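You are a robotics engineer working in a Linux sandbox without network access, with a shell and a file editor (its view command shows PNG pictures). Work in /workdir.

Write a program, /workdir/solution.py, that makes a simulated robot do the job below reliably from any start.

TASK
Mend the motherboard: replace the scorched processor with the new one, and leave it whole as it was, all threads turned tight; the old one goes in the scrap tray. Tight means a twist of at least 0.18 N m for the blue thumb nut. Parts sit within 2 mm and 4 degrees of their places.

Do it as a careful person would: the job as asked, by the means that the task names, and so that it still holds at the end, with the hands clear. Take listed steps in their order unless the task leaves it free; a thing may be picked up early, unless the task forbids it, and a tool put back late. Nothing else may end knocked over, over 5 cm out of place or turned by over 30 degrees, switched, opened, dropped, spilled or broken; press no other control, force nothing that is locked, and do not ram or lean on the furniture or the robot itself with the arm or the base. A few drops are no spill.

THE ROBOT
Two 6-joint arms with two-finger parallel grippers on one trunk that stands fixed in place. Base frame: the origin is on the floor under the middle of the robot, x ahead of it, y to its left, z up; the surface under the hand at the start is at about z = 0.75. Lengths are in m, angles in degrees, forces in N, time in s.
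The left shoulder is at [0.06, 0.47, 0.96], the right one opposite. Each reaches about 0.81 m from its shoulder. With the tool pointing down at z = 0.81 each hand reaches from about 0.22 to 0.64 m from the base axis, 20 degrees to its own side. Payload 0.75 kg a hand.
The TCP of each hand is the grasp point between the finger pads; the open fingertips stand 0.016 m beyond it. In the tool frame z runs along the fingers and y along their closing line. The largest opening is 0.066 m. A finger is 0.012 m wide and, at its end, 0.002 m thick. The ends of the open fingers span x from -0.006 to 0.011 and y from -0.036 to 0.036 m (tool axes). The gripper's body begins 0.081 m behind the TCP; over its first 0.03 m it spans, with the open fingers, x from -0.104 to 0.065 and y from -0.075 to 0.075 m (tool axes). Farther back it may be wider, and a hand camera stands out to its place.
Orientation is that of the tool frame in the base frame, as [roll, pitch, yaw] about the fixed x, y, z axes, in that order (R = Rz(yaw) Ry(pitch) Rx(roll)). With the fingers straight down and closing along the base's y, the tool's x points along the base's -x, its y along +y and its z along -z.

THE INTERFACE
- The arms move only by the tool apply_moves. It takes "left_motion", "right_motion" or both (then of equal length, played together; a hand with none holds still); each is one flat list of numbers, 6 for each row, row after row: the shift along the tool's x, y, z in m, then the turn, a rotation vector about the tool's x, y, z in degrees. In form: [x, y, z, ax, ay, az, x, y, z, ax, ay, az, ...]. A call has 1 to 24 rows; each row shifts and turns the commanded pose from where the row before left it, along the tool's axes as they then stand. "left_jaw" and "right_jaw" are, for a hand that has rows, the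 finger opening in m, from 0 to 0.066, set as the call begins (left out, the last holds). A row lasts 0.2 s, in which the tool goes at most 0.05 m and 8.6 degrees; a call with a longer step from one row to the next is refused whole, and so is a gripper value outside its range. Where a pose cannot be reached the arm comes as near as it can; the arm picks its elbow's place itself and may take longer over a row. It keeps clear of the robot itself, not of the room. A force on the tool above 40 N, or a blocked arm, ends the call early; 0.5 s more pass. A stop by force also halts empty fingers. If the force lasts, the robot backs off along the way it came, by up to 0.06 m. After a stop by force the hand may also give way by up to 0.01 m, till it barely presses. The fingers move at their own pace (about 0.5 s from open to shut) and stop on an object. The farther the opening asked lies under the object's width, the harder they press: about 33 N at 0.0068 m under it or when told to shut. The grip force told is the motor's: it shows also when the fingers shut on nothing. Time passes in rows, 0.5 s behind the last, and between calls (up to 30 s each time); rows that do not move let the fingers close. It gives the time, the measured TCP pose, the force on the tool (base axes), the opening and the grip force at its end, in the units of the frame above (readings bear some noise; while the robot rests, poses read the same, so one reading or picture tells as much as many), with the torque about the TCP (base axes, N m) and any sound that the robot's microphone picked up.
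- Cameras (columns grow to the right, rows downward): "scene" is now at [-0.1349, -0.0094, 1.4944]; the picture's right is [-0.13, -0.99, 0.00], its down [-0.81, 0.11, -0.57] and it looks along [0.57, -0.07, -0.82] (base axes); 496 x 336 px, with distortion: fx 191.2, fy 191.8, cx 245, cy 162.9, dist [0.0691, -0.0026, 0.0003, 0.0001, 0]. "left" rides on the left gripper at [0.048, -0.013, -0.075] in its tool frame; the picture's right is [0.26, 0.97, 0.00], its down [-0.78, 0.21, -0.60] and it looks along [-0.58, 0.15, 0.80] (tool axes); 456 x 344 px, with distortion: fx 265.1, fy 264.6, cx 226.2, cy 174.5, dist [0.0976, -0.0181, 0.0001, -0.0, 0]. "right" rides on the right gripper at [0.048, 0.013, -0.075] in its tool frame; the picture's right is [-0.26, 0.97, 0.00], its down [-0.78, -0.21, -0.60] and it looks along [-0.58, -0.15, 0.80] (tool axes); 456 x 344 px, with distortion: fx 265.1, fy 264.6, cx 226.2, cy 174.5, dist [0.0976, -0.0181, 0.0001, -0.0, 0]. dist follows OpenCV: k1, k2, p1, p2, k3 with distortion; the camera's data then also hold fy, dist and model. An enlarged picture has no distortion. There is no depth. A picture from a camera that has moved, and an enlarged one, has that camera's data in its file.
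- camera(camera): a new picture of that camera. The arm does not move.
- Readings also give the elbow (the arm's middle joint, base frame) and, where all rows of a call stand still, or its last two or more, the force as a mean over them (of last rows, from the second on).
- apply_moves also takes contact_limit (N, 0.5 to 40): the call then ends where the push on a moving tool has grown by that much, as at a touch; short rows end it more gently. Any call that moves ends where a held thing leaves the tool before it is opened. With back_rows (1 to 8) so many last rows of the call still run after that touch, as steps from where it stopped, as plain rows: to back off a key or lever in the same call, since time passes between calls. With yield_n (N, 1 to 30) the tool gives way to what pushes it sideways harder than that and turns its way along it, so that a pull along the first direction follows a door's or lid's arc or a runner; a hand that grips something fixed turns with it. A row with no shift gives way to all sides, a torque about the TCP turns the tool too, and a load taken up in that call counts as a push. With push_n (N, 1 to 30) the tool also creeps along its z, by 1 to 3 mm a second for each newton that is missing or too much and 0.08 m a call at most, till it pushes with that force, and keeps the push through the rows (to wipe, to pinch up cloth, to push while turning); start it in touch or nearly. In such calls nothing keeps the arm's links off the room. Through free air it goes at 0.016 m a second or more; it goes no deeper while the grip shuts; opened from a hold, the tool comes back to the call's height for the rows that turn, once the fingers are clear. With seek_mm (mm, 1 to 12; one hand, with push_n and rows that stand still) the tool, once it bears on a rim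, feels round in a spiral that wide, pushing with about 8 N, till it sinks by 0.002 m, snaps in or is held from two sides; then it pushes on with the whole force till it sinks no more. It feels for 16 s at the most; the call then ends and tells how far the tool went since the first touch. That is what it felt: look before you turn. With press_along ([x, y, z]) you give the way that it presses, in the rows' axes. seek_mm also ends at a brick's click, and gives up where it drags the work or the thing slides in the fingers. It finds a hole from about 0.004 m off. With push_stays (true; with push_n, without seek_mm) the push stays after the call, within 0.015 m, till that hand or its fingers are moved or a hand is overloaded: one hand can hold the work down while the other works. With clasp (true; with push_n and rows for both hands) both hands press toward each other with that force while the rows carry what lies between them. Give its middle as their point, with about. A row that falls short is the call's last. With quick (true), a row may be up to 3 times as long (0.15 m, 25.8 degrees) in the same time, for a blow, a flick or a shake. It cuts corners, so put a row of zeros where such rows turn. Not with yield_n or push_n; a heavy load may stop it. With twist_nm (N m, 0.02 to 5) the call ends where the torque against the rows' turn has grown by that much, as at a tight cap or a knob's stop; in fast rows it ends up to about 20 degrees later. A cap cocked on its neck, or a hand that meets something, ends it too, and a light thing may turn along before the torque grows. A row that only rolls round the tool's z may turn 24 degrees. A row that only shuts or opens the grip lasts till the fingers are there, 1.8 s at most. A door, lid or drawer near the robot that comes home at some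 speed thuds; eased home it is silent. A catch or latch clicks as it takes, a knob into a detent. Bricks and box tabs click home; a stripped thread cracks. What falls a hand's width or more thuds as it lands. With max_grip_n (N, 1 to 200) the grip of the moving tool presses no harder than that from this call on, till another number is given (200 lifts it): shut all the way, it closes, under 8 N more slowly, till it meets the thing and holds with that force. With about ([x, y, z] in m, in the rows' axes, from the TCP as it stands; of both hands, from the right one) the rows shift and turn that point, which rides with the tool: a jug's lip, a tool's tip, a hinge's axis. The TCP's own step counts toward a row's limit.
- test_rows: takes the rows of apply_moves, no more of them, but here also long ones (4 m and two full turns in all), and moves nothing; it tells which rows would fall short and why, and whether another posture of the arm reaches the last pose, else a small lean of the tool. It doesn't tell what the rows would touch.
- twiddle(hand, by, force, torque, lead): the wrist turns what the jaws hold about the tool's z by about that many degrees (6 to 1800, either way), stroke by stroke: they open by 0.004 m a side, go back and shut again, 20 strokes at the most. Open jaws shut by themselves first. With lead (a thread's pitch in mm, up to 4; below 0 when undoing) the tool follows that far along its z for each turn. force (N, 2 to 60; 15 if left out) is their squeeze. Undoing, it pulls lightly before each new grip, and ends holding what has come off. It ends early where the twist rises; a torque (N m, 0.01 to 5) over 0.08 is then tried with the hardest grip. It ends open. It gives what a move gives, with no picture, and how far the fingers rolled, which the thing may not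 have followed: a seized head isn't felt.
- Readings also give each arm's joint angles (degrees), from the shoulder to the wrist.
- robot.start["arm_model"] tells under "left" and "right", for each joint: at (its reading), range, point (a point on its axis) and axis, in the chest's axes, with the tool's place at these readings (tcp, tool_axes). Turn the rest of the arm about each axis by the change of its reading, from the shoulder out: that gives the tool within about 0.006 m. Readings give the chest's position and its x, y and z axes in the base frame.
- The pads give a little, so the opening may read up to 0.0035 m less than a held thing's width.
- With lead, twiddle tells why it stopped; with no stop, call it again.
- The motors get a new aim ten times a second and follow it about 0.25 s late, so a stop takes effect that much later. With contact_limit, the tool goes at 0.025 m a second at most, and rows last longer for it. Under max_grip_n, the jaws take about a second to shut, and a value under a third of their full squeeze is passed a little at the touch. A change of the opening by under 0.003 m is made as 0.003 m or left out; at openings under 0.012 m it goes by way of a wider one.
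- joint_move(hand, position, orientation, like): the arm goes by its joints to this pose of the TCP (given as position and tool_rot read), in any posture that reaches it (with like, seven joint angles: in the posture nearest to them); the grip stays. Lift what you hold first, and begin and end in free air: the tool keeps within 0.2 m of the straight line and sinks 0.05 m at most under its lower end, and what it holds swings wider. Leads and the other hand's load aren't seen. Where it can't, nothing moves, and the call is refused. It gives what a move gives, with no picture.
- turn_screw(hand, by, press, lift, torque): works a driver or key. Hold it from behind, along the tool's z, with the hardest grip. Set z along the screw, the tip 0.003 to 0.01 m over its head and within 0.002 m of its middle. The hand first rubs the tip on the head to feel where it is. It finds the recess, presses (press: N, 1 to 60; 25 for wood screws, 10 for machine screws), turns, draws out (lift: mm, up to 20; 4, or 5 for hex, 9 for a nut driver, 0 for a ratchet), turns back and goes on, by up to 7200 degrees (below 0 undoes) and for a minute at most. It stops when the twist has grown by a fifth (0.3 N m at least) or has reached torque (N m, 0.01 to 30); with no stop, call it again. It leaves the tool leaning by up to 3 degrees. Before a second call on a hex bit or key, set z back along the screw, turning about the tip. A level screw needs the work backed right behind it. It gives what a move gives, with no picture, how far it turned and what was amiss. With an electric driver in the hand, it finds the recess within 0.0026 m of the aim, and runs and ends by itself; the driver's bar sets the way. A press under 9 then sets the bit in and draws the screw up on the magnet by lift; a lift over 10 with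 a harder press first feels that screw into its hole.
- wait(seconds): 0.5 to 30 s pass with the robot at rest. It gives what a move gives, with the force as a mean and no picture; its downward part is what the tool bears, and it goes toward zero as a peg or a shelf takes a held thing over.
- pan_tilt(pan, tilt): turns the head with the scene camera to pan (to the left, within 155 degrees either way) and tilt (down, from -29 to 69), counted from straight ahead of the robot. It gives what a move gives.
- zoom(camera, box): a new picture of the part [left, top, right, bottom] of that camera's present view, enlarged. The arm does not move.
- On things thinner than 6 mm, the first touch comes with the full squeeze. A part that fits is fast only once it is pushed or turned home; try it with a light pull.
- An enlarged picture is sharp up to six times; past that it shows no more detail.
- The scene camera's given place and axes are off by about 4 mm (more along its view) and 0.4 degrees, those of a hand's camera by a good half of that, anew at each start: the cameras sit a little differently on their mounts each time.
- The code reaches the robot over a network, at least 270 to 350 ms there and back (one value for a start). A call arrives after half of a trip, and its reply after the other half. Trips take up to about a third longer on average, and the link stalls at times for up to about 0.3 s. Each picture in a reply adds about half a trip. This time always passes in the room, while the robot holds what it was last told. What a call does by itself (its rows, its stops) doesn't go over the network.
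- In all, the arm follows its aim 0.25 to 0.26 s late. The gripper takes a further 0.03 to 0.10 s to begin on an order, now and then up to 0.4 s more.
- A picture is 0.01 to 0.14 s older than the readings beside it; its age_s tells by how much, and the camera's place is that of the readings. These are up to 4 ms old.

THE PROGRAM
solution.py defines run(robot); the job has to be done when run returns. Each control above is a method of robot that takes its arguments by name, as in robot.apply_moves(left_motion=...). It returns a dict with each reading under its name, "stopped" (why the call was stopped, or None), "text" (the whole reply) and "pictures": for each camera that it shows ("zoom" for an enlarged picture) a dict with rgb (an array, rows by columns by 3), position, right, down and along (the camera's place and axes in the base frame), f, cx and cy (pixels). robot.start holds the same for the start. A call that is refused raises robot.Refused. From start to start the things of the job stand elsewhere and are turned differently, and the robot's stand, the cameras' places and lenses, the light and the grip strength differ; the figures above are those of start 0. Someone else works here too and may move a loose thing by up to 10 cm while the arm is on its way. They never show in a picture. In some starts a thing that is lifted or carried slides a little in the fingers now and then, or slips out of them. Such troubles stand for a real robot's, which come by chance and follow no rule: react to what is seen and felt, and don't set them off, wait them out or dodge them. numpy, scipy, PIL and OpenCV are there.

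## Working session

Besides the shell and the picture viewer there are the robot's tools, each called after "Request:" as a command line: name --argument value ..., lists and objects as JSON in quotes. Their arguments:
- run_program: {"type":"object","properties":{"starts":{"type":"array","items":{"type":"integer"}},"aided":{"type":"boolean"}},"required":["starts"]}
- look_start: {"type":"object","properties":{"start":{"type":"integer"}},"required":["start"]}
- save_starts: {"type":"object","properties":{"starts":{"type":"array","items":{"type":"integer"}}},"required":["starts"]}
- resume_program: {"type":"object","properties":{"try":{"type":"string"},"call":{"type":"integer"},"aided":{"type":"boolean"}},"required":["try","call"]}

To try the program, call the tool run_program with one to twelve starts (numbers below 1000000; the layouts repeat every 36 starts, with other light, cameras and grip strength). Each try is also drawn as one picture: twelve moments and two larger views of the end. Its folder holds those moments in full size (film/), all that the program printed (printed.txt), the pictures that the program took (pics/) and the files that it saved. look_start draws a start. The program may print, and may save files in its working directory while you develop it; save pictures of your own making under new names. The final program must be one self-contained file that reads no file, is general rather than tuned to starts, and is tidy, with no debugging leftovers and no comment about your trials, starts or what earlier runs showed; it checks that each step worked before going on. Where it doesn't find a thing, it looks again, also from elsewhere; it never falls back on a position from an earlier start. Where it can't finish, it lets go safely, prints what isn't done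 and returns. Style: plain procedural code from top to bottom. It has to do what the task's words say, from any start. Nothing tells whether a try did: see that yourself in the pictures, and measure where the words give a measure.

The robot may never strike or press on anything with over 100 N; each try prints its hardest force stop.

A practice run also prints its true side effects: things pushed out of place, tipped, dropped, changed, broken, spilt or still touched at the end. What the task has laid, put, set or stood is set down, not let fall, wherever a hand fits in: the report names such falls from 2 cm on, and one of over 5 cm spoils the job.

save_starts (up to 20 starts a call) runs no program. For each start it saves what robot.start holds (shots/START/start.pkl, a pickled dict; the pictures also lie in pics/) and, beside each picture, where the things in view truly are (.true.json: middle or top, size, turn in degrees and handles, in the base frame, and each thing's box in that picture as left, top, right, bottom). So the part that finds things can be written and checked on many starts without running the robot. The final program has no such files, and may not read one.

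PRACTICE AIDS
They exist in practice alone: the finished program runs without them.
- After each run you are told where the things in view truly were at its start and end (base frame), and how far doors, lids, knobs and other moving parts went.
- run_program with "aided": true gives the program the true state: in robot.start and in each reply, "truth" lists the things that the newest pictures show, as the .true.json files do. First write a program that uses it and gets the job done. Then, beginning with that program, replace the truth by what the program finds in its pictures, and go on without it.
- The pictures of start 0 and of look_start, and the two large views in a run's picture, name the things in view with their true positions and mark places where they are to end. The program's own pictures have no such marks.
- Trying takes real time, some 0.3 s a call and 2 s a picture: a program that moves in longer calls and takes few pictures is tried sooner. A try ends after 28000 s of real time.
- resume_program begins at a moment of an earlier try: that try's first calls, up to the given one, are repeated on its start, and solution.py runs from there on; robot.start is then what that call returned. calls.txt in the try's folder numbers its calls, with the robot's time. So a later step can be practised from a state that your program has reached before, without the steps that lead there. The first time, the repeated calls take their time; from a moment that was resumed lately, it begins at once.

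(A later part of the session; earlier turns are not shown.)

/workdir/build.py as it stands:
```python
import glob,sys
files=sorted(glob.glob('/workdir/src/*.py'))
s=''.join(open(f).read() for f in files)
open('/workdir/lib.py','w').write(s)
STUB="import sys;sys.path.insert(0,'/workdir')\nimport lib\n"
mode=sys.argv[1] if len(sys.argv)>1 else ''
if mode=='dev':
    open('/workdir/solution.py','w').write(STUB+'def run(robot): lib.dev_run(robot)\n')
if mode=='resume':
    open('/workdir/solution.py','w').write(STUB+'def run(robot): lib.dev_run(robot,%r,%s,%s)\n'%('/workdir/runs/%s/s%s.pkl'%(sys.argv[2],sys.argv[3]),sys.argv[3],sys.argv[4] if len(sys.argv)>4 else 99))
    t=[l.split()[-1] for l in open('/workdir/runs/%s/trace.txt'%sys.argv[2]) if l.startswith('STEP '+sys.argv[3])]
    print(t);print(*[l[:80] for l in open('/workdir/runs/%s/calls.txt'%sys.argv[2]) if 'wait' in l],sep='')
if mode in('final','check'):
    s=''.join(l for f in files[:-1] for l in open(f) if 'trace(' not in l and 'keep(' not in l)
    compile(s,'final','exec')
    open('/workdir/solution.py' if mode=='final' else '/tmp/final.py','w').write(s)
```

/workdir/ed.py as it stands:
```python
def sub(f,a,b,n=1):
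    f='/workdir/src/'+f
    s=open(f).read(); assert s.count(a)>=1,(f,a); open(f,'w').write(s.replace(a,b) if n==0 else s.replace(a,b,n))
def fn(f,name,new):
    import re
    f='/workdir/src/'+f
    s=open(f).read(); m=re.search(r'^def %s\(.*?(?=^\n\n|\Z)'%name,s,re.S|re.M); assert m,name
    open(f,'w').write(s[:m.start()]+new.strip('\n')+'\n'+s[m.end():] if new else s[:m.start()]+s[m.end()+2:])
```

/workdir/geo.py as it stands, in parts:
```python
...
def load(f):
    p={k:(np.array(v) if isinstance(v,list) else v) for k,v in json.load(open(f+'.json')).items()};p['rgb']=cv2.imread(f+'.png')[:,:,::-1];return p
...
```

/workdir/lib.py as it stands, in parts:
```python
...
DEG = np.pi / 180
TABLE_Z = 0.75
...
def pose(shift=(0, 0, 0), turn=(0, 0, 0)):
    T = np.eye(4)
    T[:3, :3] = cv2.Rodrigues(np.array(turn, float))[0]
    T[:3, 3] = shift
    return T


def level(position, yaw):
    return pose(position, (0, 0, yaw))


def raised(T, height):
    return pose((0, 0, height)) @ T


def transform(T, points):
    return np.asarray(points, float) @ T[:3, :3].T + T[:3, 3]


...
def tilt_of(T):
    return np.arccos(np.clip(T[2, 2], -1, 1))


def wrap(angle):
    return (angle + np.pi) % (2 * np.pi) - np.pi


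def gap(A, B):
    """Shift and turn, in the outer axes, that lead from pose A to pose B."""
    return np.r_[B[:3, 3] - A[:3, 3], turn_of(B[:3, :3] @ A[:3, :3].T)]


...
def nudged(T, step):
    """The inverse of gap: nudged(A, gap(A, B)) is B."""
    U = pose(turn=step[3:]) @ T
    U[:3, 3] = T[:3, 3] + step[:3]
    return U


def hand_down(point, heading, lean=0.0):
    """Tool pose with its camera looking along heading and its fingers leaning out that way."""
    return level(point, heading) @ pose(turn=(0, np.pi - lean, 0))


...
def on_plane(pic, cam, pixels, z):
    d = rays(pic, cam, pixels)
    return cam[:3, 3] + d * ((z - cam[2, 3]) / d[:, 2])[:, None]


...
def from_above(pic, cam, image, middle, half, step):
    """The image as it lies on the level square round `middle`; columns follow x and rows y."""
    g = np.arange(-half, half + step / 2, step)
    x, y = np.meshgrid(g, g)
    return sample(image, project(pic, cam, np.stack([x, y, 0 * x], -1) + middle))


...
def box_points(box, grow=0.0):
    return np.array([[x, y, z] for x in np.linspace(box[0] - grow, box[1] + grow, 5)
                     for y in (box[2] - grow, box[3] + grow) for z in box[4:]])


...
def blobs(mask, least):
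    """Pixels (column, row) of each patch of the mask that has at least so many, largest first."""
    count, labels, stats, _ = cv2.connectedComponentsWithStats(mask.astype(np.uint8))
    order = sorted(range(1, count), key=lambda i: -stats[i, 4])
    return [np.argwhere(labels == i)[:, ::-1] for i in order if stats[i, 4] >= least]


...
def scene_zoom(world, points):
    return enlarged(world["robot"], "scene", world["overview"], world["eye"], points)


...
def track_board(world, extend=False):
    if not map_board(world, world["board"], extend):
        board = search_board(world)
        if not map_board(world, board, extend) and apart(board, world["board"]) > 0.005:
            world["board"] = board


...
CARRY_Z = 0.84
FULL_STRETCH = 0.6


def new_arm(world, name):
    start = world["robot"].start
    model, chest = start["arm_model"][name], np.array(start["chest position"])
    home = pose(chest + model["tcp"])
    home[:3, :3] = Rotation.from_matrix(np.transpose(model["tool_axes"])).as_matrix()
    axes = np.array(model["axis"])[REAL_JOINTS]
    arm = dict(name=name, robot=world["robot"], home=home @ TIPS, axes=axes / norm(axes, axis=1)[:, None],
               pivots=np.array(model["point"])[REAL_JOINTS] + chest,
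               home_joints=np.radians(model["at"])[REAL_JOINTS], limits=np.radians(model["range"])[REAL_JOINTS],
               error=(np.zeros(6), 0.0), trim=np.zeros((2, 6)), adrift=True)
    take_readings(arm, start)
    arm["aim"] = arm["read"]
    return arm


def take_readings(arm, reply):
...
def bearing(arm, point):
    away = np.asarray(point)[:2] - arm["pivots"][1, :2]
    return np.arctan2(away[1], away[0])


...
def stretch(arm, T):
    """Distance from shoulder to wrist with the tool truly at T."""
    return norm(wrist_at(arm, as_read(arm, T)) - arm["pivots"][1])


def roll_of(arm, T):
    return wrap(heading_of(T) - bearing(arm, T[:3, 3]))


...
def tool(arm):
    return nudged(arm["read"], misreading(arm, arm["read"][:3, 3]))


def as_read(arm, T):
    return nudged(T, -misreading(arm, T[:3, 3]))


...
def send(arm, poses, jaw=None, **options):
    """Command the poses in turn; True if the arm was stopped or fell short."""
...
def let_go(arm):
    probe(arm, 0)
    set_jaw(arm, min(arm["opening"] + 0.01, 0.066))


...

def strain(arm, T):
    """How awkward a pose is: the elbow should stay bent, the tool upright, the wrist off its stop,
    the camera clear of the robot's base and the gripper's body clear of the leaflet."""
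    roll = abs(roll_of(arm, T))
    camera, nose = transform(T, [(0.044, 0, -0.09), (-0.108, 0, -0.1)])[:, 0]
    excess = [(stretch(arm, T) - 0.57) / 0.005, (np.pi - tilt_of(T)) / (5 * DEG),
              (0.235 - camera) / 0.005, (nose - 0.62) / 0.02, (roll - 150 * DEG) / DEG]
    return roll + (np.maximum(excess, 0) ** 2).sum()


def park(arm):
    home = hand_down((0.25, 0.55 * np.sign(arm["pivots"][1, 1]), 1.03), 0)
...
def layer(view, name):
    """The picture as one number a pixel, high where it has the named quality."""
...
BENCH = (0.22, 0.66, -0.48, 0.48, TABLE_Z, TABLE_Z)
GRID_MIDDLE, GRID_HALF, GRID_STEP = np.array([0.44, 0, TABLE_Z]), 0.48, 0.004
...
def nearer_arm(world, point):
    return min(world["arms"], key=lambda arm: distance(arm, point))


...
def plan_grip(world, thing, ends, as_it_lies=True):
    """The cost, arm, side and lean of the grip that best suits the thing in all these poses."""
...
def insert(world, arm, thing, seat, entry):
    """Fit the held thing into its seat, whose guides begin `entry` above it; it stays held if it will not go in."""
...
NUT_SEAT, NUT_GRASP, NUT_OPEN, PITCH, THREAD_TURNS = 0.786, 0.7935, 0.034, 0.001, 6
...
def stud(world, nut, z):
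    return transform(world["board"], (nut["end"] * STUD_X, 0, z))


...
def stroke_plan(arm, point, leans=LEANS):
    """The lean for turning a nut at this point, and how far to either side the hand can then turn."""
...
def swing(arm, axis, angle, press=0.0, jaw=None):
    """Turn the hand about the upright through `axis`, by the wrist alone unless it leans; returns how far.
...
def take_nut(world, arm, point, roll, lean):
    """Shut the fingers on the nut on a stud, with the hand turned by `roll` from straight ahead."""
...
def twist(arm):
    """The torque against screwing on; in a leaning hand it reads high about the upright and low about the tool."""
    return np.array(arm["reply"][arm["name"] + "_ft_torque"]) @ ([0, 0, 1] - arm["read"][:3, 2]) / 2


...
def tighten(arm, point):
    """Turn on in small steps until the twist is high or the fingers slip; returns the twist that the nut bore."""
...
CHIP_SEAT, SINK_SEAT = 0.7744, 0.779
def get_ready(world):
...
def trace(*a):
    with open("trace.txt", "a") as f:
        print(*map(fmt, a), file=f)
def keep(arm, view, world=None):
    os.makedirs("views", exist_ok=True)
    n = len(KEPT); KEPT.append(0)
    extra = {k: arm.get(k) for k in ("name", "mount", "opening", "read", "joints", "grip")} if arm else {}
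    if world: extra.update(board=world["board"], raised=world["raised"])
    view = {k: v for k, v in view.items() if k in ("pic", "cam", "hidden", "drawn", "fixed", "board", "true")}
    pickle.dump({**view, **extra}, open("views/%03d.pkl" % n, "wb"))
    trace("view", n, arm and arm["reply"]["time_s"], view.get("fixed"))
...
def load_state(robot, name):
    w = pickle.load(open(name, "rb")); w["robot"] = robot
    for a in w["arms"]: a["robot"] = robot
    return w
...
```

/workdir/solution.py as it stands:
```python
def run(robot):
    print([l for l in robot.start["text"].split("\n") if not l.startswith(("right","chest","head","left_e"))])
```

View /workdir/pics/m1.png

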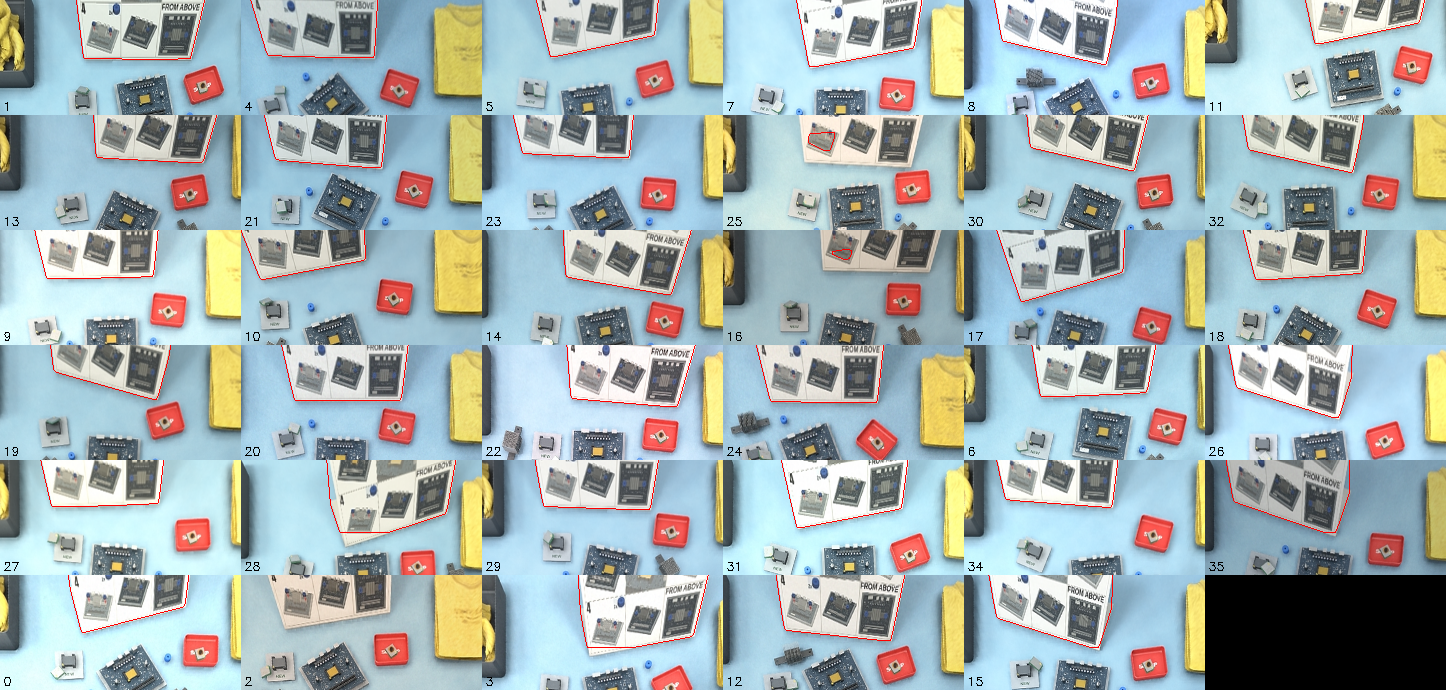

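```bash
cd /workdir && cat > e.py <<'EOF'
from ed import sub, fn
fn('c_arm.py','strain','''
def strain(arm, T):
    """How awkward a pose is: the elbow should stay bent, the tool upright, the wrist off its stop,
    the camera clear of the robot's base and the gripper's body clear of the leaflet."""
    roll = abs(roll_of(arm, T))
    x, y, z = transform(inv(arm["leaflet"]) @ T, GRIPPER_BODY).T
    overlap = np.minimum(x - LEAFLET_SLANT * z, LEAFLET_WIDTH / 2 + 0.02 - np.abs(y)).max()
    excess = [(stretch(arm, T) - 0.57) / 0.005, (np.pi - tilt_of(T)) / (5 * DEG), (roll - 150 * DEG) / DEG,
              (0.235 - transform(T, (0.044, 0, -0.09))[0]) / 0.005, (overlap + 0.02) / 0.0035]
    return roll + (np.maximum(excess, 0) ** 2).sum()
''')
sub('c_arm.py','FULL_STRETCH = 0.6\n','''FULL_STRETCH = 0.6
GRIPPER_BODY = [(-0.108, 0, -0.097), (0, -0.075, -0.097), (0, 0.075, -0.097)]
LEAFLET_WIDTH, LEAFLET_SLANT = 0.42, 0.5
''')
sub('c_arm.py','trim=np.zeros((2, 6)), adrift=True)','trim=np.zeros((2, 6)), adrift=True, leaflet=pose((2, 0, 0)))')
fn('e_handling.py','survey','''
def leaflet_pose(white, places):
    """The middle of the leaflet's foot, with x pointing into the leaflet; None if it does not show."""
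    for pixels in blobs(cv2.morphologyEx(np.uint8(white), cv2.MORPH_CLOSE, np.ones((3, 3))), 300):
        points = places[pixels[:, 1], pixels[:, 0]]
        left, right = points[np.argmin(points @ [1, -1])], points[np.argmin(points @ [1, 1])]
        if abs(norm(left - right) - LEAFLET_WIDTH) < 0.03:
            return level([*(left + right) / 2, TABLE_Z], np.arctan2(right[0] - left[0], left[1] - right[1]))
    return None


def survey(world, extend=False):
    """With the arms out of the way, note where the board, the tray and the leaflet are and where the mat is bare."""
    for arm in world["arms"]:
        park(arm)
        arm["error"] = arm["usual"]
    track_board(world, extend)
    view = dict(pic=scene_zoom(world, box_points(BENCH)), cam=world["eye"])
    keep(None, view, world)
    reds = blobs(layer(view, "red") > 0.25, 200)
    if reds:
        corners = on_plane(view["pic"], view["cam"], reds[0], TABLE_Z + 0.015)
        world["tray"] = np.array([*cv2.minAreaRect(np.float32(corners[:, :2]))[0], TABLE_Z + 0.004])
    top = from_above(view["pic"], view["cam"], np.float32(view["pic"]["rgb"]), GRID_MIDDLE, GRID_HALF, GRID_STEP)
    places = GRID_MIDDLE[:2] - GRID_HALF + GRID_STEP * np.dstack(np.indices(top.shape[:2])[::-1])
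    inside = ((places > [BENCH[0], BENCH[2]]) & (places < [0.6, BENCH[3]])).all(2)
    light, tint = top[..., 2], (top[..., 2] - top[..., 0]) / (top[..., 2] + 30)
    usual = np.percentile(tint[inside], 60)
    from_board = transform(inv(world["board"]), np.dstack([places, light * 0]))[..., :2] - [0, -0.005]
    bright = (light > 0.62 * np.median(light[inside])) & (np.abs(from_board) >= [0.11, 0.1]).any(2)
    bare = cv2.medianBlur(np.uint8(bright & inside & (tint > 0.55 * usual) & (tint < usual + 0.15)), 3)
    world.update(places=places, room=cv2.distanceTransform(bare, cv2.DIST_L2, 5) * GRID_STEP)
    leaflet = leaflet_pose(bright & (tint < 0.55 * usual) & (tint > -0.3), places)
    trace("leaflet", leaflet)
    if leaflet is not None:
        for arm in world["arms"]:
            arm["leaflet"] = leaflet
''')
EOF
python3 e.py; python3 build.py; cat > t28.py <<'EOF'
from lib import *
import lib,glob,json
seen={}
for f in glob.glob('shots/*/pics/*.true.json'):
    j=json.load(open(f)); j=j if isinstance(j,list) else j.get('things',j)
    for t in j:
        if 'leaflet' in t['name']: seen[int(f.split('/')[1])%36]=t
lib.trace=lib.keep=lib.park=lambda *a:None; lib.track_board=lambda *a:None
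res=[];miss=[];n=0
for run in sorted(glob.glob('runs/04[036]*')+glob.glob('runs/03[78]*')):
    lay=int(run.split('start')[1])%36
    L=open(run+'/trace.txt').read().split('\n')
    for step in (1,4):
        i=[k for k,l in enumerate(L) if l.startswith('STEP %d'%step)][0]
        v=[int(l.split()[1]) for l in L[i:] if l.startswith('view')][1]
        view=pickle.load(open(run+'/views/%03d.pkl'%v,'rb'));w=load_state(None,run+'/s%d.pkl'%step)
        lib.scene_zoom=lambda *a:view['pic']
        survey(w);n+=1
        F=w['arms'][0].get('leaflet')
        if F is None: miss.append((run[5:],step));continue
        if lay in seen:
            t=seen[lay];U=level([*t['centre'][:2],TABLE_Z],(t['yaw']+90)*DEG)
            res.append(gap(np.eye(4),inv(U)@F)[[0,1,5]]*[1e3,1e3,1/DEG])
res=np.array(res);print(n,miss,len(res),res.mean(0),res.min(0),res.max(0))
EOF
python3 t28.py
```

```text
102 [('037_start61', 1), ('037_start61', 4), ('038_start97', 1), ('038_start97', 4), ('043_start169', 1), ('043_start169', 4)] 48 [-85.68  -0.22   0.14] [-98.42 -12.47  -1.12] [-74.09   9.17   1.46]
```

```bash
cd /workdir && cat > e.py <<'EOF'
from ed import sub, fn
sub('e_handling.py','''    for pixels in blobs(cv2.morphologyEx(np.uint8(white), cv2.MORPH_CLOSE, np.ones((3, 3))), 300):
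''','''    sheet = cv2.morphologyEx(np.uint8(white), cv2.MORPH_CLOSE, np.ones((3, 3)))
    for pixels in blobs(cv2.morphologyEx(sheet, cv2.MORPH_OPEN, np.ones((3, 3))), 300):
''')
sub('c_arm.py','(overlap + 0.02) / 0.0035','(overlap + 0.03) / 0.004')
EOF
python3 e.py; python3 build.py; python3 t28.py; cat > t29.py <<'EOF'
from lib import *
import lib,glob
lib.trace=lib.keep=lib.park=lambda *a:None; lib.track_board=lambda *a:None
done=set()
for run in sorted(glob.glob('runs/04[036]*')+glob.glob('runs/03[78]*'))[::-1]:
    lay=int(run.split('start')[1])%36
    if lay in done: continue
    done.add(lay)
    L=open(run+'/trace.txt').read().split('\n')
    i=[k for k,l in enumerate(L) if l.startswith('STEP 4')][0]
    v=[int(l.split()[1]) for l in L[i:] if l.startswith('view')][1]
    view=pickle.load(open(run+'/views/%03d.pkl'%v,'rb'));w=load_state(None,run+'/s4.pkl')
    lib.scene_zoom=lambda *a:view['pic']
    survey(w);worst=[]
    for k in ('near','far'):
        p=stud(w,w['things'][k],NUT_GRASP);a=nearer_arm(w,p);lean,half=stroke_plan(a,p);o=[]
        for r in np.linspace(-half,half,21):
            x,y,z=transform(inv(a['leaflet'])@hand_down(p,bearing(a,p)+r,lean),GRIPPER_BODY).T
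            o.append(np.minimum(x-.5*z,.23-abs(y)).max())
        worst.append(round(max(o)*1e3))
    print(lay,max(worst),end='; ')
    if lay==17:
        t=w['things']['new'];t.update(pose=level((.539,.262,.75),4*DEG),crowding=np.zeros(2))
        for ends in ([t['pose']],[t['pose'],raised(w['board'],CHIP_SEAT)]):
            c,a,s,l=plan_grip(w,t,ends);print('\n',c,a['name'],s,l/DEG)
EOF
python3 t29.py
```

```text
102 [] 48 [-85.39  -0.18   0.17] [-98.42 -12.47  -1.12] [-74.09   9.17   1.46]
21 -130; 17 -136; 
 9.208952505760942 left 2 1.18

 9.208952505760942 left 2 1.18
25 -133; 24 -151; 23 -203; 15 -125; 12 -142; 11 -135; 10 -264; 6 -149; 3 -142; 2 -171; 0 -169; 35 -129; 34 -256; 32 -170; 31 -162; 30 -185; 29 -211; 28 -93; 27 -221; 26 -108; 13 -222; 22 -183; 20 -210; 19 -236; 18 -176; 16 -234; 14 -148; 9 -227; 8 -154; 7 -158; 5 -203; 4 -123; 1 -131; 
```

```bash
cd /workdir && cat > e.py <<'EOF'
from ed import sub, fn
sub('c_arm.py','(0, 0.075, -0.097)]','(0, 0.075, -0.097), (0.061, 0, -0.08)]')
EOF
python3 e.py; python3 build.py; python3 t29.py | sed -n 2,4p; cat > solution.py <<'EOF'
import sys;sys.path.insert(0,'/workdir')
from lib import *
def run(robot):
    print([l for l in robot.start["text"].split("\n") if l.startswith(("time","stop","left_pos","left_ft","left_g"))])
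    if robot.start["time_s"]<2000: return
    robot.start["arm_model"]=None
    w=load_state(robot,'/workdir/runs/046_start201/s7.pkl')
    r=robot.wait(seconds=0.5)
    for a in w["arms"]: take_readings(a,r);a["aim"]=a["read"];a["adrift"]=True;a["leaflet"]=pose((2,0,0))
    def yaws(): return [(t["centre"],t["yaw"]) for t in robot.camera(camera=a["name"])["truth"] if "nut" in t["name"]]
    for k in ("near","far"):
        survey(w);nut=w["things"][k];p=stud(w,nut,NUT_GRASP);a=nearer_arm(w,p);lean,half=stroke_plan(a,p)
        for roll in (15,30):
            print(k,lean/DEG,take_nut(w,a,p,roll*DEG,lean),yaws());print(tighten(a,p),yaws())
        let_go(a)
    survey(w)
EOF
```

```text
 10.239875672366887 left 2 -4.0

 10.239875672366887 left 2 -4.0
```

Request:
resume_program --try "045_start201" --call 824

```text
start 201: the program ran to its end; ended at 1699 s after 0 calls; force stops 2, the hardest at 40 N; side effects: sink nut is still touched; picture: runs/048_start201/film.png
truly, at the start (base frame, m): returned motherboard middle [0.495, 0.064, 0.772], turned -115.0 degrees; new processor middle [0.482, 0.314, 0.771], turned -169.0 degrees; heat sink middle [0.5, 0.062, 0.797], turned -115.0 degrees; blue thumb nut middle [0.528, 0.122, 0.794], turned -115.0 degrees; blue thumb nut middle [0.471, 0.003, 0.794], turned -115.0 degrees; scrap tray top [0.555, -0.202, 0.754], turned -103.0 degrees; scrap tray middle [0.555, -0.202, 0.761], turned -103.0 degrees; processor holder middle [0.485, 0.302, 0.76], turned -93.0 degrees
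truly, at the end (base frame, m): returned motherboard middle [0.493, 0.066, 0.772], turned -115.0 degrees; new processor middle [0.498, 0.064, 0.777], turned -115.0 degrees; heat sink middle [0.497, 0.065, 0.797], turned -115.0 degrees; blue thumb nut middle [0.525, 0.124, 0.794], turned 138.0 degrees; scorched processor middle [0.553, -0.206, 0.756], turned 28.0 degrees; scrap tray top [0.555, -0.202, 0.754], turned -103.0 degrees; scrap tray middle [0.555, -0.202, 0.761], turned -103.0 degrees; processor holder middle [0.485, 0.302, 0.76], turned -93.0 degrees; processor change leaflet middle [0.756, 0.122, 0.883], turned -95.0 degrees
['time_s: 1699.3', 'left_position: [0.4686, 0.0111, 0.8128]', 'left_ft_force: [6.3, -7.3, -9.5]', 'left_ft_torque: [0.13, 0.32, 0.04]', 'left_grip_width: 0.0243', 'left_grip_force: 33.1', 'stops so far: 2, the hardest at 40 N']
```

Request:
resume_program --try "045_start201" --call 1048 --aided true

```text
start 201: the program ran to its end; ended at 2289 s after 91 calls; force stops 0; side effects: none; picture: runs/049_start201/film.png
truly, at the start (base frame, m): returned motherboard middle [0.495, 0.064, 0.772], turned -115.0 degrees; new processor middle [0.482, 0.314, 0.771], turned -169.0 degrees; heat sink middle [0.5, 0.062, 0.797], turned -115.0 degrees; blue thumb nut middle [0.528, 0.122, 0.794], turned -115.0 degrees; blue thumb nut middle [0.471, 0.003, 0.794], turned -115.0 degrees; scrap tray top [0.555, -0.202, 0.754], turned -103.0 degrees; scrap tray middle [0.555, -0.202, 0.761], turned -103.0 degrees; processor holder middle [0.485, 0.302, 0.76], turned -93.0 degrees
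truly, at the end (base frame, m): returned motherboard middle [0.492, 0.068, 0.772], turned -116.0 degrees; heat sink middle [0.496, 0.067, 0.797], turned -116.0 degrees; blue thumb nut middle [0.525, 0.125, 0.794], turned 133.0 degrees; blue thumb nut middle [0.468, 0.006, 0.794], turned 83.0 degrees; scorched processor middle [0.553, -0.206, 0.756], turned 28.0 degrees; scrap tray top [0.555, -0.202, 0.754], turned -103.0 degrees
['time_s: 2163.2', 'left_position: [0.2429, 0.5521, 1.047]', 'left_ft_force: [-3.9, -1.4, -6.0]', 'left_ft_torque: [0.03, -0.29, -0.03]', 'left_grip_width: 0.0342', 'left_grip_force: 0.1', 'stops so far: 2, the hardest at 40 N']
near 13.0 True [([0.525, 0.125, 0.794], 138.0), ([0.468, 0.006, 0.794], 87.0)]
0.3921949313113257 [([0.525, 0.125, 0.794], 135.0), ([0.468, 0.006, 0.794], 87.0)]
near 13.0 True [([0.525, 0.125, 0.794], 135.0), ([0.468, 0.006, 0.794], 87.0)]
0.44191075746106223 [([0.525, 0.125, 0.794], 133.0), ([0.468, 0.006, 0.794], 87.0)]
far 25.0 True [([0.525, 0.125, 0.794], 133.0), ([0.468, 0.006, 0.794], 87.0)]
0.4067510918036045 [([0.525, 0.125, 0.794], 133.0), ([0.468, 0.006, 0.794], 85.0)]
far 25.0 True [([0.525, 0.125, 0.794], 133.0), ([0.468, 0.006, 0.794], 85.0)]
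0.34620568855601813 [([0.525, 0.125, 0.794], 133.0), ([0.468, 0.006, 0.794], 83.0)]
```

```bash
cd /workdir && cat > solution.py <<'EOF'
import sys;sys.path.insert(0,'/workdir')
from lib import *
def run(robot):
    w=load_state(robot,'/workdir/runs/%s/s7.pkl'%('046_start201' if robot.start["time_s"]>2000 else '038_start86'))
    r=robot.wait(seconds=0.5)
    for a in w["arms"]: take_readings(a,r);a["aim"]=a["read"];a["adrift"]=True;a["leaflet"]=pose((2,0,0))
    if robot.start["time_s"]<2000:
        for a in w["arms"]: a["error"]=(np.zeros(6),0.0)
        del w["specks"];get_ready(w)
    def yaw(): return [t["yaw"] for t in robot.camera(camera=a["name"])["truth"] if "nut" in t["name"] and norm(t["centre"][:2]-p[:2])<0.04][0]
    for k in ("near","far"):
        survey(w);nut=w["things"][k];p=stud(w,nut,NUT_GRASP);a=nearer_arm(w,p);lean,half=stroke_plan(a,p)
        take_nut(w,a,p,-20*DEG,lean);y0=yaw();swing(a,p,50*DEG);y1=yaw()
        take_nut(w,a,p,35*DEG,lean)
        pivot=as_read(a,pose(p));turn=pivot@level((0,0,0),-3*DEG)@inv(pivot);out=[]
        for i in range(24):
            send(a,[nudged(a["aim"],gap(a["read"],turn@a["read"]))]);out.append("%d:%.2f"%(wrap((y0-yaw())*DEG)/DEG,twist(a)))
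        print(k,round(lean/DEG),y0,y1," ".join(out))
        let_go(a)
    survey(w)
EOF
```

```text
(no output)
```

Request:
resume_program --try "045_start201" --call 1048 --aided true

```text
start 201: the program ran to its end; ended at 2324 s after 145 calls; force stops 0; side effects: none; picture: runs/050_start201/film.png
truly, at the start (base frame, m): returned motherboard middle [0.495, 0.064, 0.772], turned -115.0 degrees; new processor middle [0.482, 0.314, 0.771], turned -169.0 degrees; heat sink middle [0.5, 0.062, 0.797], turned -115.0 degrees; blue thumb nut middle [0.528, 0.122, 0.794], turned -115.0 degrees; blue thumb nut middle [0.471, 0.003, 0.794], turned -115.0 degrees; scrap tray top [0.555, -0.202, 0.754], turned -103.0 degrees; scrap tray middle [0.555, -0.202, 0.761], turned -103.0 degrees; processor holder middle [0.485, 0.302, 0.76], turned -93.0 degrees
truly, at the end (base frame, m): returned motherboard middle [0.492, 0.068, 0.772], turned -116.0 degrees; heat sink middle [0.496, 0.067, 0.797], turned -116.0 degrees; blue thumb nut middle [0.525, 0.125, 0.794], turned 138.0 degrees; blue thumb nut middle [0.468, 0.006, 0.794], turned 81.0 degrees; scorched processor middle [0.553, -0.206, 0.756], turned 28.0 degrees; scrap tray top [0.555, -0.202, 0.754], turned -103.0 degrees
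near 13 138.0 173.0 -33:0.05 -29:0.04 -27:0.05 -26:0.05 -22:0.08 -20:0.13 -18:0.13 -15:0.05 -13:0.15 -11:0.15 -9:0.19 -6:0.28 -4:0.27 -2:0.36 -2:0.34 -2:0.40 0:0.42 0:0.28 0:0.31 0:0.25 0:0.12 0:0.05 0:0.20 0:0.24
far 25 87.0 130.0 -40:0.05 -38:0.05 -35:0.07 -31:0.01 -29:0.03 -27:-0.06 -24:0.04 -22:-0.02 -20:0.01 -17:0.02 -15:-0.01 -13:0.08 -11:0.20 -11:0.18 -9:0.19 -8:0.24 -6:0.17 -4:0.12 -2:0.14 0:0.18 2:0.24 4:0.27 6:0.18 6:0.24
```

Request:
resume_program --try "045_start194" --call 624 --aided true

```text
start 194: the program ran to its end; ended at 1447 s after 171 calls; force stops 0; side effects: none; picture: runs/051_start194/film.png
truly, at the start (base frame, m): returned motherboard middle [0.425, -0.02, 0.772], turned -78.0 degrees; new processor middle [0.392, 0.207, 0.757], turned 69.0 degrees; heat sink middle [0.43, -0.019, 0.797], turned -78.0 degrees; blue thumb nut middle [0.416, 0.045, 0.794], turned -78.0 degrees; blue thumb nut middle [0.443, -0.084, 0.794], turned -78.0 degrees; scrap tray top [0.482, -0.251, 0.754], turned -102.0 degrees; processor holder middle [0.457, 0.214, 0.76], turned -98.0 degrees; scrap tray middle [0.482, -0.251, 0.761], turned -102.0 degrees
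truly, at the end (base frame, m): returned motherboard middle [0.424, -0.021, 0.772], turned -78.0 degrees; new processor middle [0.429, -0.019, 0.777], turned -79.0 degrees; heat sink middle [0.429, -0.02, 0.797], turned -78.0 degrees; blue thumb nut middle [0.416, 0.045, 0.794], turned 129.0 degrees; blue thumb nut middle [0.443, -0.084, 0.794], turned 136.0 degrees; scorched processor middle [0.48, -0.25, 0.756], turned 27.0 degrees; scrap tray top [0.482, -0.251, 0.754], turned -102.0 degrees
near 1 132.0 -178.0 -47:0.05 -44:0.03 -40:0.02 -38:0.02 -35:0.04 -31:0.02 -29:0.07 -27:0.09 -24:0.07 -20:0.14 -18:0.13 -15:0.21 -13:0.10 -13:0.20 -13:0.11 -11:0.11 -11:0.22 -9:0.21 -6:0.25 -4:0.25 -2:0.34 0:0.39 0:0.42 2:0.49
far 1 139.0 -171.0 -46:0.04 -45:0.06 -42:0.02 -38:0.01 -36:0.03 -33:0.05 -29:0.06 -27:0.05 -24:0.13 -22:0.18 -18:0.13 -17:0.15 -15:0.19 -15:0.11 -15:0.19 -13:0.21 -11:0.27 -9:0.25 -6:0.29 -4:0.38 -2:0.32 0:0.41 0:0.43 2:0.49
```

```bash
cd /workdir && cat > solution.py <<'EOF'
import sys;sys.path.insert(0,'/workdir')
from lib import *
def run(robot):
    w=load_state(robot,'/workdir/runs/%s/s7.pkl'%('046_start201' if robot.start["time_s"]>2000 else '038_start86'))
    r=robot.wait(seconds=0.5)
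    for a in w["arms"]: take_readings(a,r);a["aim"]=a["read"];a["adrift"]=True;a["leaflet"]=pose((2,0,0))
    if robot.start["time_s"]<2000:
        for a in w["arms"]: a["error"]=(np.zeros(6),0.0)
        del w["specks"];get_ready(w)
    def yaw(): return [t["yaw"] for t in robot.camera(camera=a["name"])["truth"] if "nut" in t["name"] and norm(t["centre"][:2]-p[:2])<0.04][0]
    for k in ("near","far"):
        survey(w);nut=w["things"][k];p=stud(w,nut,NUT_GRASP);a=nearer_arm(w,p);lean,half=stroke_plan(a,p);y0=None
        for n in range(4):
            take_nut(w,a,p,20*DEG,lean);y0=y0 or yaw();r0=roll_of(a,tool(a))
            pivot=as_read(a,pose(p));turn=pivot@level((0,0,0),-3*DEG)@inv(pivot);out=[];op=[]
            for i in range(14):
                send(a,[nudged(a["aim"],gap(a["read"],turn@a["read"]))]);out.append("%d"%(100*twist(a)));op.append("%d"%(a["opening"]*1e4-200))
                if any(x in a["reply"]["text"] for x in ("crack","stopped")): print(a["reply"]["text"][-150:])
            print(k,round(lean/DEG),"gain %d"%(wrap((y0-yaw())*DEG)/DEG),"hand %d"%((r0-roll_of(a,tool(a)))/DEG)," ".join(out),"|"," ".join(op))
        let_go(a)
    survey(w)
EOF
```

```text
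(no output)
```

Request:
resume_program --try "045_start201" --call 1048 --aided true

```text
start 201: the program ran to its end; ended at 2397 s after 182 calls; force stops 0; side effects: none; picture: runs/052_start201/film.png
truly, at the start (base frame, m): returned motherboard middle [0.495, 0.064, 0.772], turned -115.0 degrees; new processor middle [0.482, 0.314, 0.771], turned -169.0 degrees; heat sink middle [0.5, 0.062, 0.797], turned -115.0 degrees; blue thumb nut middle [0.528, 0.122, 0.794], turned -115.0 degrees; blue thumb nut middle [0.471, 0.003, 0.794], turned -115.0 degrees; scrap tray top [0.555, -0.202, 0.754], turned -103.0 degrees; scrap tray middle [0.555, -0.202, 0.761], turned -103.0 degrees; processor holder middle [0.485, 0.302, 0.76], turned -93.0 degrees
truly, at the end (base frame, m): returned motherboard middle [0.492, 0.068, 0.772], turned -116.0 degrees; heat sink middle [0.496, 0.067, 0.797], turned -116.0 degrees; blue thumb nut middle [0.525, 0.125, 0.794], turned 127.0 degrees; blue thumb nut middle [0.468, 0.006, 0.794], turned 78.0 degrees; scorched processor middle [0.553, -0.206, 0.756], turned 28.0 degrees; scrap tray top [0.555, -0.202, 0.754], turned -103.0 degrees
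near 13 gain 4 hand 39 40 35 32 25 21 18 16 11 17 17 28 32 38 33 | 43 46 48 50 50 50 48 46 43 43 43 45 46 50
near 13 gain 6 hand 39 31 35 43 34 27 27 21 11 13 4 23 29 35 40 | 43 43 45 46 48 50 50 48 46 43 43 43 45 46
near 13 gain 9 hand 39 14 26 35 40 34 27 25 19 13 7 9 13 28 38 | 43 43 43 45 46 48 50 50 48 45 43 43 43 45
near 13 gain 11 hand 39 12 21 33 39 40 32 29 24 19 16 8 17 26 38 | 43 43 43 43 45 46 50 50 48 46 45 43 43 43
far 25 gain 4 hand 40 10 19 32 31 39 33 26 24 9 4 3 -1 11 16 | 43 43 43 43 45 46 48 50 50 48 46 45 43 43
far 25 gain 6 hand 41 9 5 13 24 30 39 28 15 21 10 6 -1 9 16 | 46 45 43 43 43 45 46 48 50 50 48 46 43 42
far 25 gain 8 hand 40 13 7 11 22 33 35 28 28 17 13 7 -4 7 40 | 46 46 43 43 43 45 46 48 50 50 48 46 43 42
far 25 gain 9 hand 41 13 8 3 20 24 39 41 32 24 15 10 11 2 19 | 48 46 45 43 43 43 45 46 50 50 50 48 46 43
```

Request:
resume_program --try "045_start194" --call 624 --aided true

```text
start 194: the program ran to its end; ended at 1528 s after 215 calls; force stops 0; side effects: none; picture: runs/053_start194/film.png
truly, at the start (base frame, m): returned motherboard middle [0.425, -0.02, 0.772], turned -78.0 degrees; new processor middle [0.392, 0.207, 0.757], turned 69.0 degrees; heat sink middle [0.43, -0.019, 0.797], turned -78.0 degrees; blue thumb nut middle [0.416, 0.045, 0.794], turned -78.0 degrees; blue thumb nut middle [0.443, -0.084, 0.794], turned -78.0 degrees; scrap tray top [0.482, -0.251, 0.754], turned -102.0 degrees; processor holder middle [0.457, 0.214, 0.76], turned -98.0 degrees; scrap tray middle [0.482, -0.251, 0.761], turned -102.0 degrees
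truly, at the end (base frame, m): returned motherboard middle [0.424, -0.02, 0.772], turned -78.0 degrees; new processor middle [0.429, -0.019, 0.777], turned -79.0 degrees; heat sink middle [0.429, -0.02, 0.797], turned -78.0 degrees; blue thumb nut middle [0.416, 0.045, 0.794], turned 119.0 degrees; blue thumb nut middle [0.443, -0.084, 0.794], turned 128.0 degrees; scorched processor middle [0.48, -0.25, 0.756], turned 27.0 degrees; scrap tray top [0.482, -0.251, 0.754], turned -102.0 degrees
near 1 gain 4 hand 40 33 31 19 15 11 20 31 31 46 43 37 36 32 21 | 48 48 48 46 44 44 44 44 44 46 48 48 50 50
near 1 gain 8 hand 40 37 34 29 22 21 15 10 20 27 40 43 40 33 28 | 46 48 48 48 48 46 44 44 44 44 46 48 48 50
near 1 gain 11 hand 39 44 39 37 31 20 20 22 13 17 35 43 41 39 37 | 44 46 48 48 48 48 46 44 44 44 44 46 48 48
near 1 gain 13 hand 40 34 42 42 30 28 29 14 6 8 22 32 44 41 36 | 44 44 46 48 48 48 48 46 44 44 44 44 46 48
far 1 gain 2 hand 40 29 22 19 21 20 23 39 43 43 28 32 22 19 13 | 48 48 48 46 44 44 44 44 46 48 48 50 50 48
far 1 gain 6 hand 40 31 28 23 13 16 16 23 33 38 43 40 30 28 24 | 48 48 48 48 46 44 44 44 44 46 48 50 50 50
far 1 gain 9 hand 40 36 37 28 28 24 18 12 17 36 41 44 36 33 27 | 48 48 50 48 48 46 44 44 44 44 46 48 48 50
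far 1 gain 11 hand 39 48 41 37 34 20 11 13 19 21 40 43 38 41 37 | 44 46 48 48 48 48 46 44 44 44 44 46 48 50
```

```bash
cd /workdir; ls; wc -l src/*.py; cat src/f_nuts.py
```

```text
X.pkl
Xf.pkl
__pycache__
bm.py
build.py
ctx.sh
e.py
ed.py
final_045.txt
geo.py
kin.py
layouts.pkl
lib.py
lint.py
mont.py
obs.pkl
ov.sh
pics
plot.py
reach.py
rect.py
runs
shots
solution.py
src
start0
summ.py
t1.py
t10.py
t11.py
t12.py
t13.py
t14.py
t15.py
t16.py
t17.py
t18.py
t19.py
t2.py
t20.py
t21.py
t22.py
t23.py
t24.py
t25.py
t26.py
t27.py
t28.py
t29.py
t3.py
t4.py
t5.py
t6.py
t7.py
t8.py
t9.py
tr.sh
views.pkl
vis.py
vw.py
  221 src/a_base.py
  192 src/b_board.py
  357 src/c_arm.py
  198 src/d_things.py
  336 src/e_handling.py
  214 src/f_nuts.py
  113 src/g_job.py
   63 src/z_dev.py
 1694 total


# ---------------------------------------------------------------- the thumb nuts

NUT_SEAT, NUT_GRASP, NUT_OPEN, PITCH, THREAD_TURNS = 0.786, 0.7935, 0.034, 0.001, 6
TWIST_FELT, TWIST_ENOUGH, TWIST_MOST = 0.2, 0.27, 0.33


def stud(world, nut, z):
    return transform(world["board"], (nut["end"] * STUD_X, 0, z))


def is_on_stud(world, nut):
    return norm(nut["pose"][:2, 3] - stud(world, nut, 0)[:2]) < 0.005


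def stroke_plan(arm, point, leans=LEANS):
    """The lean for turning a nut at this point, and how far to either side the hand can then turn."""
    rolls, ahead = np.arange(0, 151, 5) * DEG, bearing(arm, point)
    stretches = np.array([[max(stretch(arm, hand_down(point, ahead + s * roll, lean)) for s in (-1, 1))
                           - 0.008 * (lean == PLUMB) for roll in rolls] for lean in leans])
    for longest in (0.572, 0.582, 0.592):
        halves = (np.cumprod(stretches < longest, 1).sum(1) - 1) * rolls[1]
        best = np.argmax(halves - 1.5 * np.abs(leans) - 10 * (halves <= 0))
        if halves[best] > 33 * DEG:
            break
    return leans[best], halves[best]


def swing(arm, axis, angle, press=0.0, jaw=None):
    """Turn the hand about the upright through `axis`, by the wrist alone unless it leans; returns how far.

    With jaw, the fingers open first, and a leaning hand centres itself and lifts clear of the heat sink on the way.
    """
    pivot, start, before = as_read(arm, pose(axis)), arm["read"][:3, 3], roll_of(arm, tool(arm))
    way = wrist_at(arm, arm["read"]) - pivot[:3, 3]
    lean = np.arccos(min(way @ pivot[:3, 2] / norm(way), 1))
    way, step = (pivot[:3, 2], 8 * DEG) if lean > 2.5 * DEG else (way / norm(way), 23 * DEG)
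    count, goals = int(abs(angle) / step) + 1, [arm["joints"]] * (3 if jaw else 1)
    for share in np.arange(1, count + 1) / count:
        T = pose(pivot[:3, 3], way * angle * share) @ pose(-pivot[:3, 3]) @ arm["read"]
        if jaw and lean > 2.5 * DEG:
            lift = (0.004 + 0.014 * lean * min(5 - 5 * share, 1)) * min(5 * share, 1)
            T[:3, 3] = start + share * (pivot[:3, 3] - start) + [0, 0, lift]
        goals.append(joints_for(arm, T, goals[-1]))
    drive(arm, [q + dip(arm, press) for q in goals], free=False, quick=True, jaw=jaw)
    return roll_of(arm, tool(arm)) - before


def take_nut(world, arm, point, roll, lean):
    """Shut the fingers on the nut on a stud, with the hand turned by `roll` from straight ahead."""
    grasp = hand_down(point, bearing(arm, point) + roll, lean)
    if not arm["adrift"] and norm(tool(arm)[:3, 3] - point) <= 0.014:
        swing(arm, point, roll - roll_of(arm, tool(arm)), jaw=NUT_OPEN)
    if arm["adrift"] or norm(tool(arm)[:3, 3] - point) > 0.014:
        if holds(arm):
            let_go(arm)
        if tool(arm)[2, 3] < CARRY_Z - 0.015:
            rise(arm)
        travel(arm, raised(grasp, CARRY_Z - point[2]))
        set_jaw(arm, NUT_OPEN, 1)
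        if not look(world, arm)["fixed"]:
            return False
        steer(arm, raised(grasp, 0.02), 0.0015, 3)
    if arm["adrift"] or not look(world, arm)["fixed"]:
        return False
    steer(arm, grasp, 0.0018, 3)
    if arm["adrift"] or set_jaw(arm, 0, 2):
        return False
    st(arm, world["board"], "shut")  # trace(
    return abs(arm["opening"] - NUT["widths"][0]) < 0.003


def comes_off(arm):
    return probe(arm, -0.009) < -0.0018


def unscrew(world, nut):
    """Undo a nut and set it on the mat; False if the fingers miss or lose it."""
    arm = nearer_arm(world, stud(world, nut, 0))
    lean, half = stroke_plan(arm, stud(world, nut, NUT_GRASP))
    trace("UNSCREW", arm["name"], lean / DEG, half / DEG, distance(arm, stud(world, nut, 0)))
    turns = (nut["pose"][2, 3] - NUT_SEAT) / PITCH
    while turns < 2 * THREAD_TURNS + 2:
        point = stud(world, nut, NUT_GRASP + 0.6 * PITCH * min(turns, THREAD_TURNS))
        if not take_nut(world, arm, point, -half, lean):
            return False
        turns += max(swing(arm, point, 2 * half), 20 * DEG) / (2 * np.pi)
        st(arm, world["board"], "turns %.2f" % turns)  # trace(
        arm["grip"] = inv(level(stud(world, nut, STUD_TOP - 0.002), heading_of(tool(arm)))) @ tool(arm)
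        if turns > THREAD_TURNS - 1.5 and comes_off(arm):
            rise(arm)
            return check_hold(world, arm, nut) and put_aside(world, arm, nut)
    raise RuntimeError("the %s does not come off" % nut["name"])


def take_off_stud(world, nut):
    survey(world)
    for _ in range(5):
        if not is_on_stud(world, nut) or unscrew(world, nut):
            return
        survey(world)
        find(world, nut)
    raise RuntimeError("the %s could not be gripped" % nut["name"])


def twist(arm):
    """The torque against screwing on; in a leaning hand it reads high about the upright and low about the tool."""
    return np.array(arm["reply"][arm["name"] + "_ft_torque"]) @ ([0, 0, 1] - arm["read"][:3, 2]) / 2


def binds(arm):
    return arm["adrift"] or twist(arm) > TWIST_FELT or arm["opening"] < NUT["widths"][0] - 0.0013


def turn_on(arm, axis, angle, step, press):
    """Screw the gripped nut on by this angle, step by step for as long as it runs freely; returns how far it went."""
    count, turned = max(round(angle / step), 1), 0.0
    log = []  # trace(
    for _ in range(count):
        turned -= swing(arm, axis, -angle / count, press=press)
        log.append(twist(arm))  # trace(
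        if binds(arm):
            break
    trace("felt", np.array(log))
    return turned


def start_nut(world, arm, nut):
    """Set the held nut on its stud and turn it until the thread holds it."""
    top = stud(world, nut, STUD_TOP)
    arm["grip"] = level((0, 0, 0), -heading_of(arm["grip"])) @ arm["grip"]
    half = stroke_plan(arm, top, [np.arcsin(arm["grip"][0, 2])])[1]
    target = level(top - [0, 0, 0.0007], bearing(arm, top) + half)
    trace("START NUT", half / DEG)
    if half < 20 * DEG or not carry(world, arm, nut, target, 0.009, board_is_there):
        return False
    look(world, arm)
    for aim in aims_round(target):
        if not land(world, arm, nut, aim):
            return False
        miss = nut["pose"][:3, 3] - top
        trace("sunk", miss * 1e3)
        if norm(miss[:2]) + miss[2] < 0.0018:
            turned = turn_on(arm, top, 2 * half, 45 * DEG, 0.004)
            st(arm, world["board"], "started %.0f" % (turned / DEG))  # trace(
            if not comes_off(arm):
                return holds(arm)
            swing(arm, top, turned)
        steer(arm, raised(target, 0.006) @ arm["grip"], 0.002, 1)
    rise(arm)
    return False


def tighten(arm, point):
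    """Turn on in small steps until the twist is high or the fingers slip; returns the twist that the nut bore."""
    pivot, twists = as_read(arm, pose(point)), [0.0]
    turn = pivot @ level((0, 0, 0), -2 * DEG) @ inv(pivot)
    while len(twists) < 17 and min(twists[-2:]) < TWIST_MOST and not arm["adrift"]:
        send(arm, [nudged(arm["aim"], gap(arm["read"], turn @ arm["read"]))])
        twists.append(twist(arm))
    trace("twists", np.array(twists[1:]))
    return max(twists)


def run_down(world, arm, nut):
    """Turn a nut down its thread until it is tight; True if it then sits on the strap.

    A nut that binds too high, or never gets tight, is taken off again.
    """
    lean, half = stroke_plan(arm, stud(world, nut, NUT_GRASP))
    turns, borne = np.clip((nut["pose"][2, 3] - NUT_SEAT) / PITCH, 0, THREAD_TURNS), [0.0]
    while turns > -1.5 * THREAD_TURNS:
        point = stud(world, nut, NUT_GRASP + 0.6 * PITCH * max(turns - 2, -2) + 0.004 * abs(lean))
        if not take_nut(world, arm, point, half, lean):
            return False
        turned = turn_on(arm, point, 2 * half, (45 if turns > 2 else 15) * DEG, 0.002 * (turns > 4.5))
        turns -= max(turned, 20 * DEG) / (2 * np.pi)
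        st(arm, world["board"], "turns %.2f" % turns)  # trace(
        if binds(arm) and take_nut(world, arm, point, 15 * DEG, lean):
            borne.append(tighten(arm, point))
        if borne[-1] > TWIST_ENOUGH or min(borne[-3:]) > TWIST_FELT:
            let_go(arm)
            look(world, arm)
            nut["pose"] = level(stud(world, nut, NUT_SEAT), 0)
            if not see(world, arm, nut):
                rise(arm)
                find(world, nut)
            if nut["pose"][2, 3] < NUT_SEAT + 0.0025:
                return True
            break
    take_off_stud(world, nut)
    return False


def screw_on(world, nut):
    for _ in range(9):
        survey(world)
        point = stud(world, nut, NUT_GRASP)
        arm = nearer_arm(world, point)
        find(world, nut)
        if not is_on_stud(world, nut):
            place = nut["pose"][:3, 3]
            taker = arm if distance(arm, place) < 0.58 else nearer_arm(world, place)
            lean = stroke_plan(taker, point if taker is arm else place)[0]
            nut["pose"] = min((facing_like(nut, nut["pose"], yaw) for yaw in np.arange(0, 360, 15) * DEG),
                              key=lambda T: strain(taker, T @ grip_on(nut, 0, lean)))
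            if not (pick(world, taker, nut, 0, lean) and taker is arm and start_nut(world, arm, nut)):
                if holds(taker):
                    put_aside(world, taker, nut, (arm, grip_on(nut, 0, PLUMB)))
                continue
        if run_down(world, arm, nut):
            return
    raise RuntimeError("the %s could not be screwed on" % nut["name"])
```

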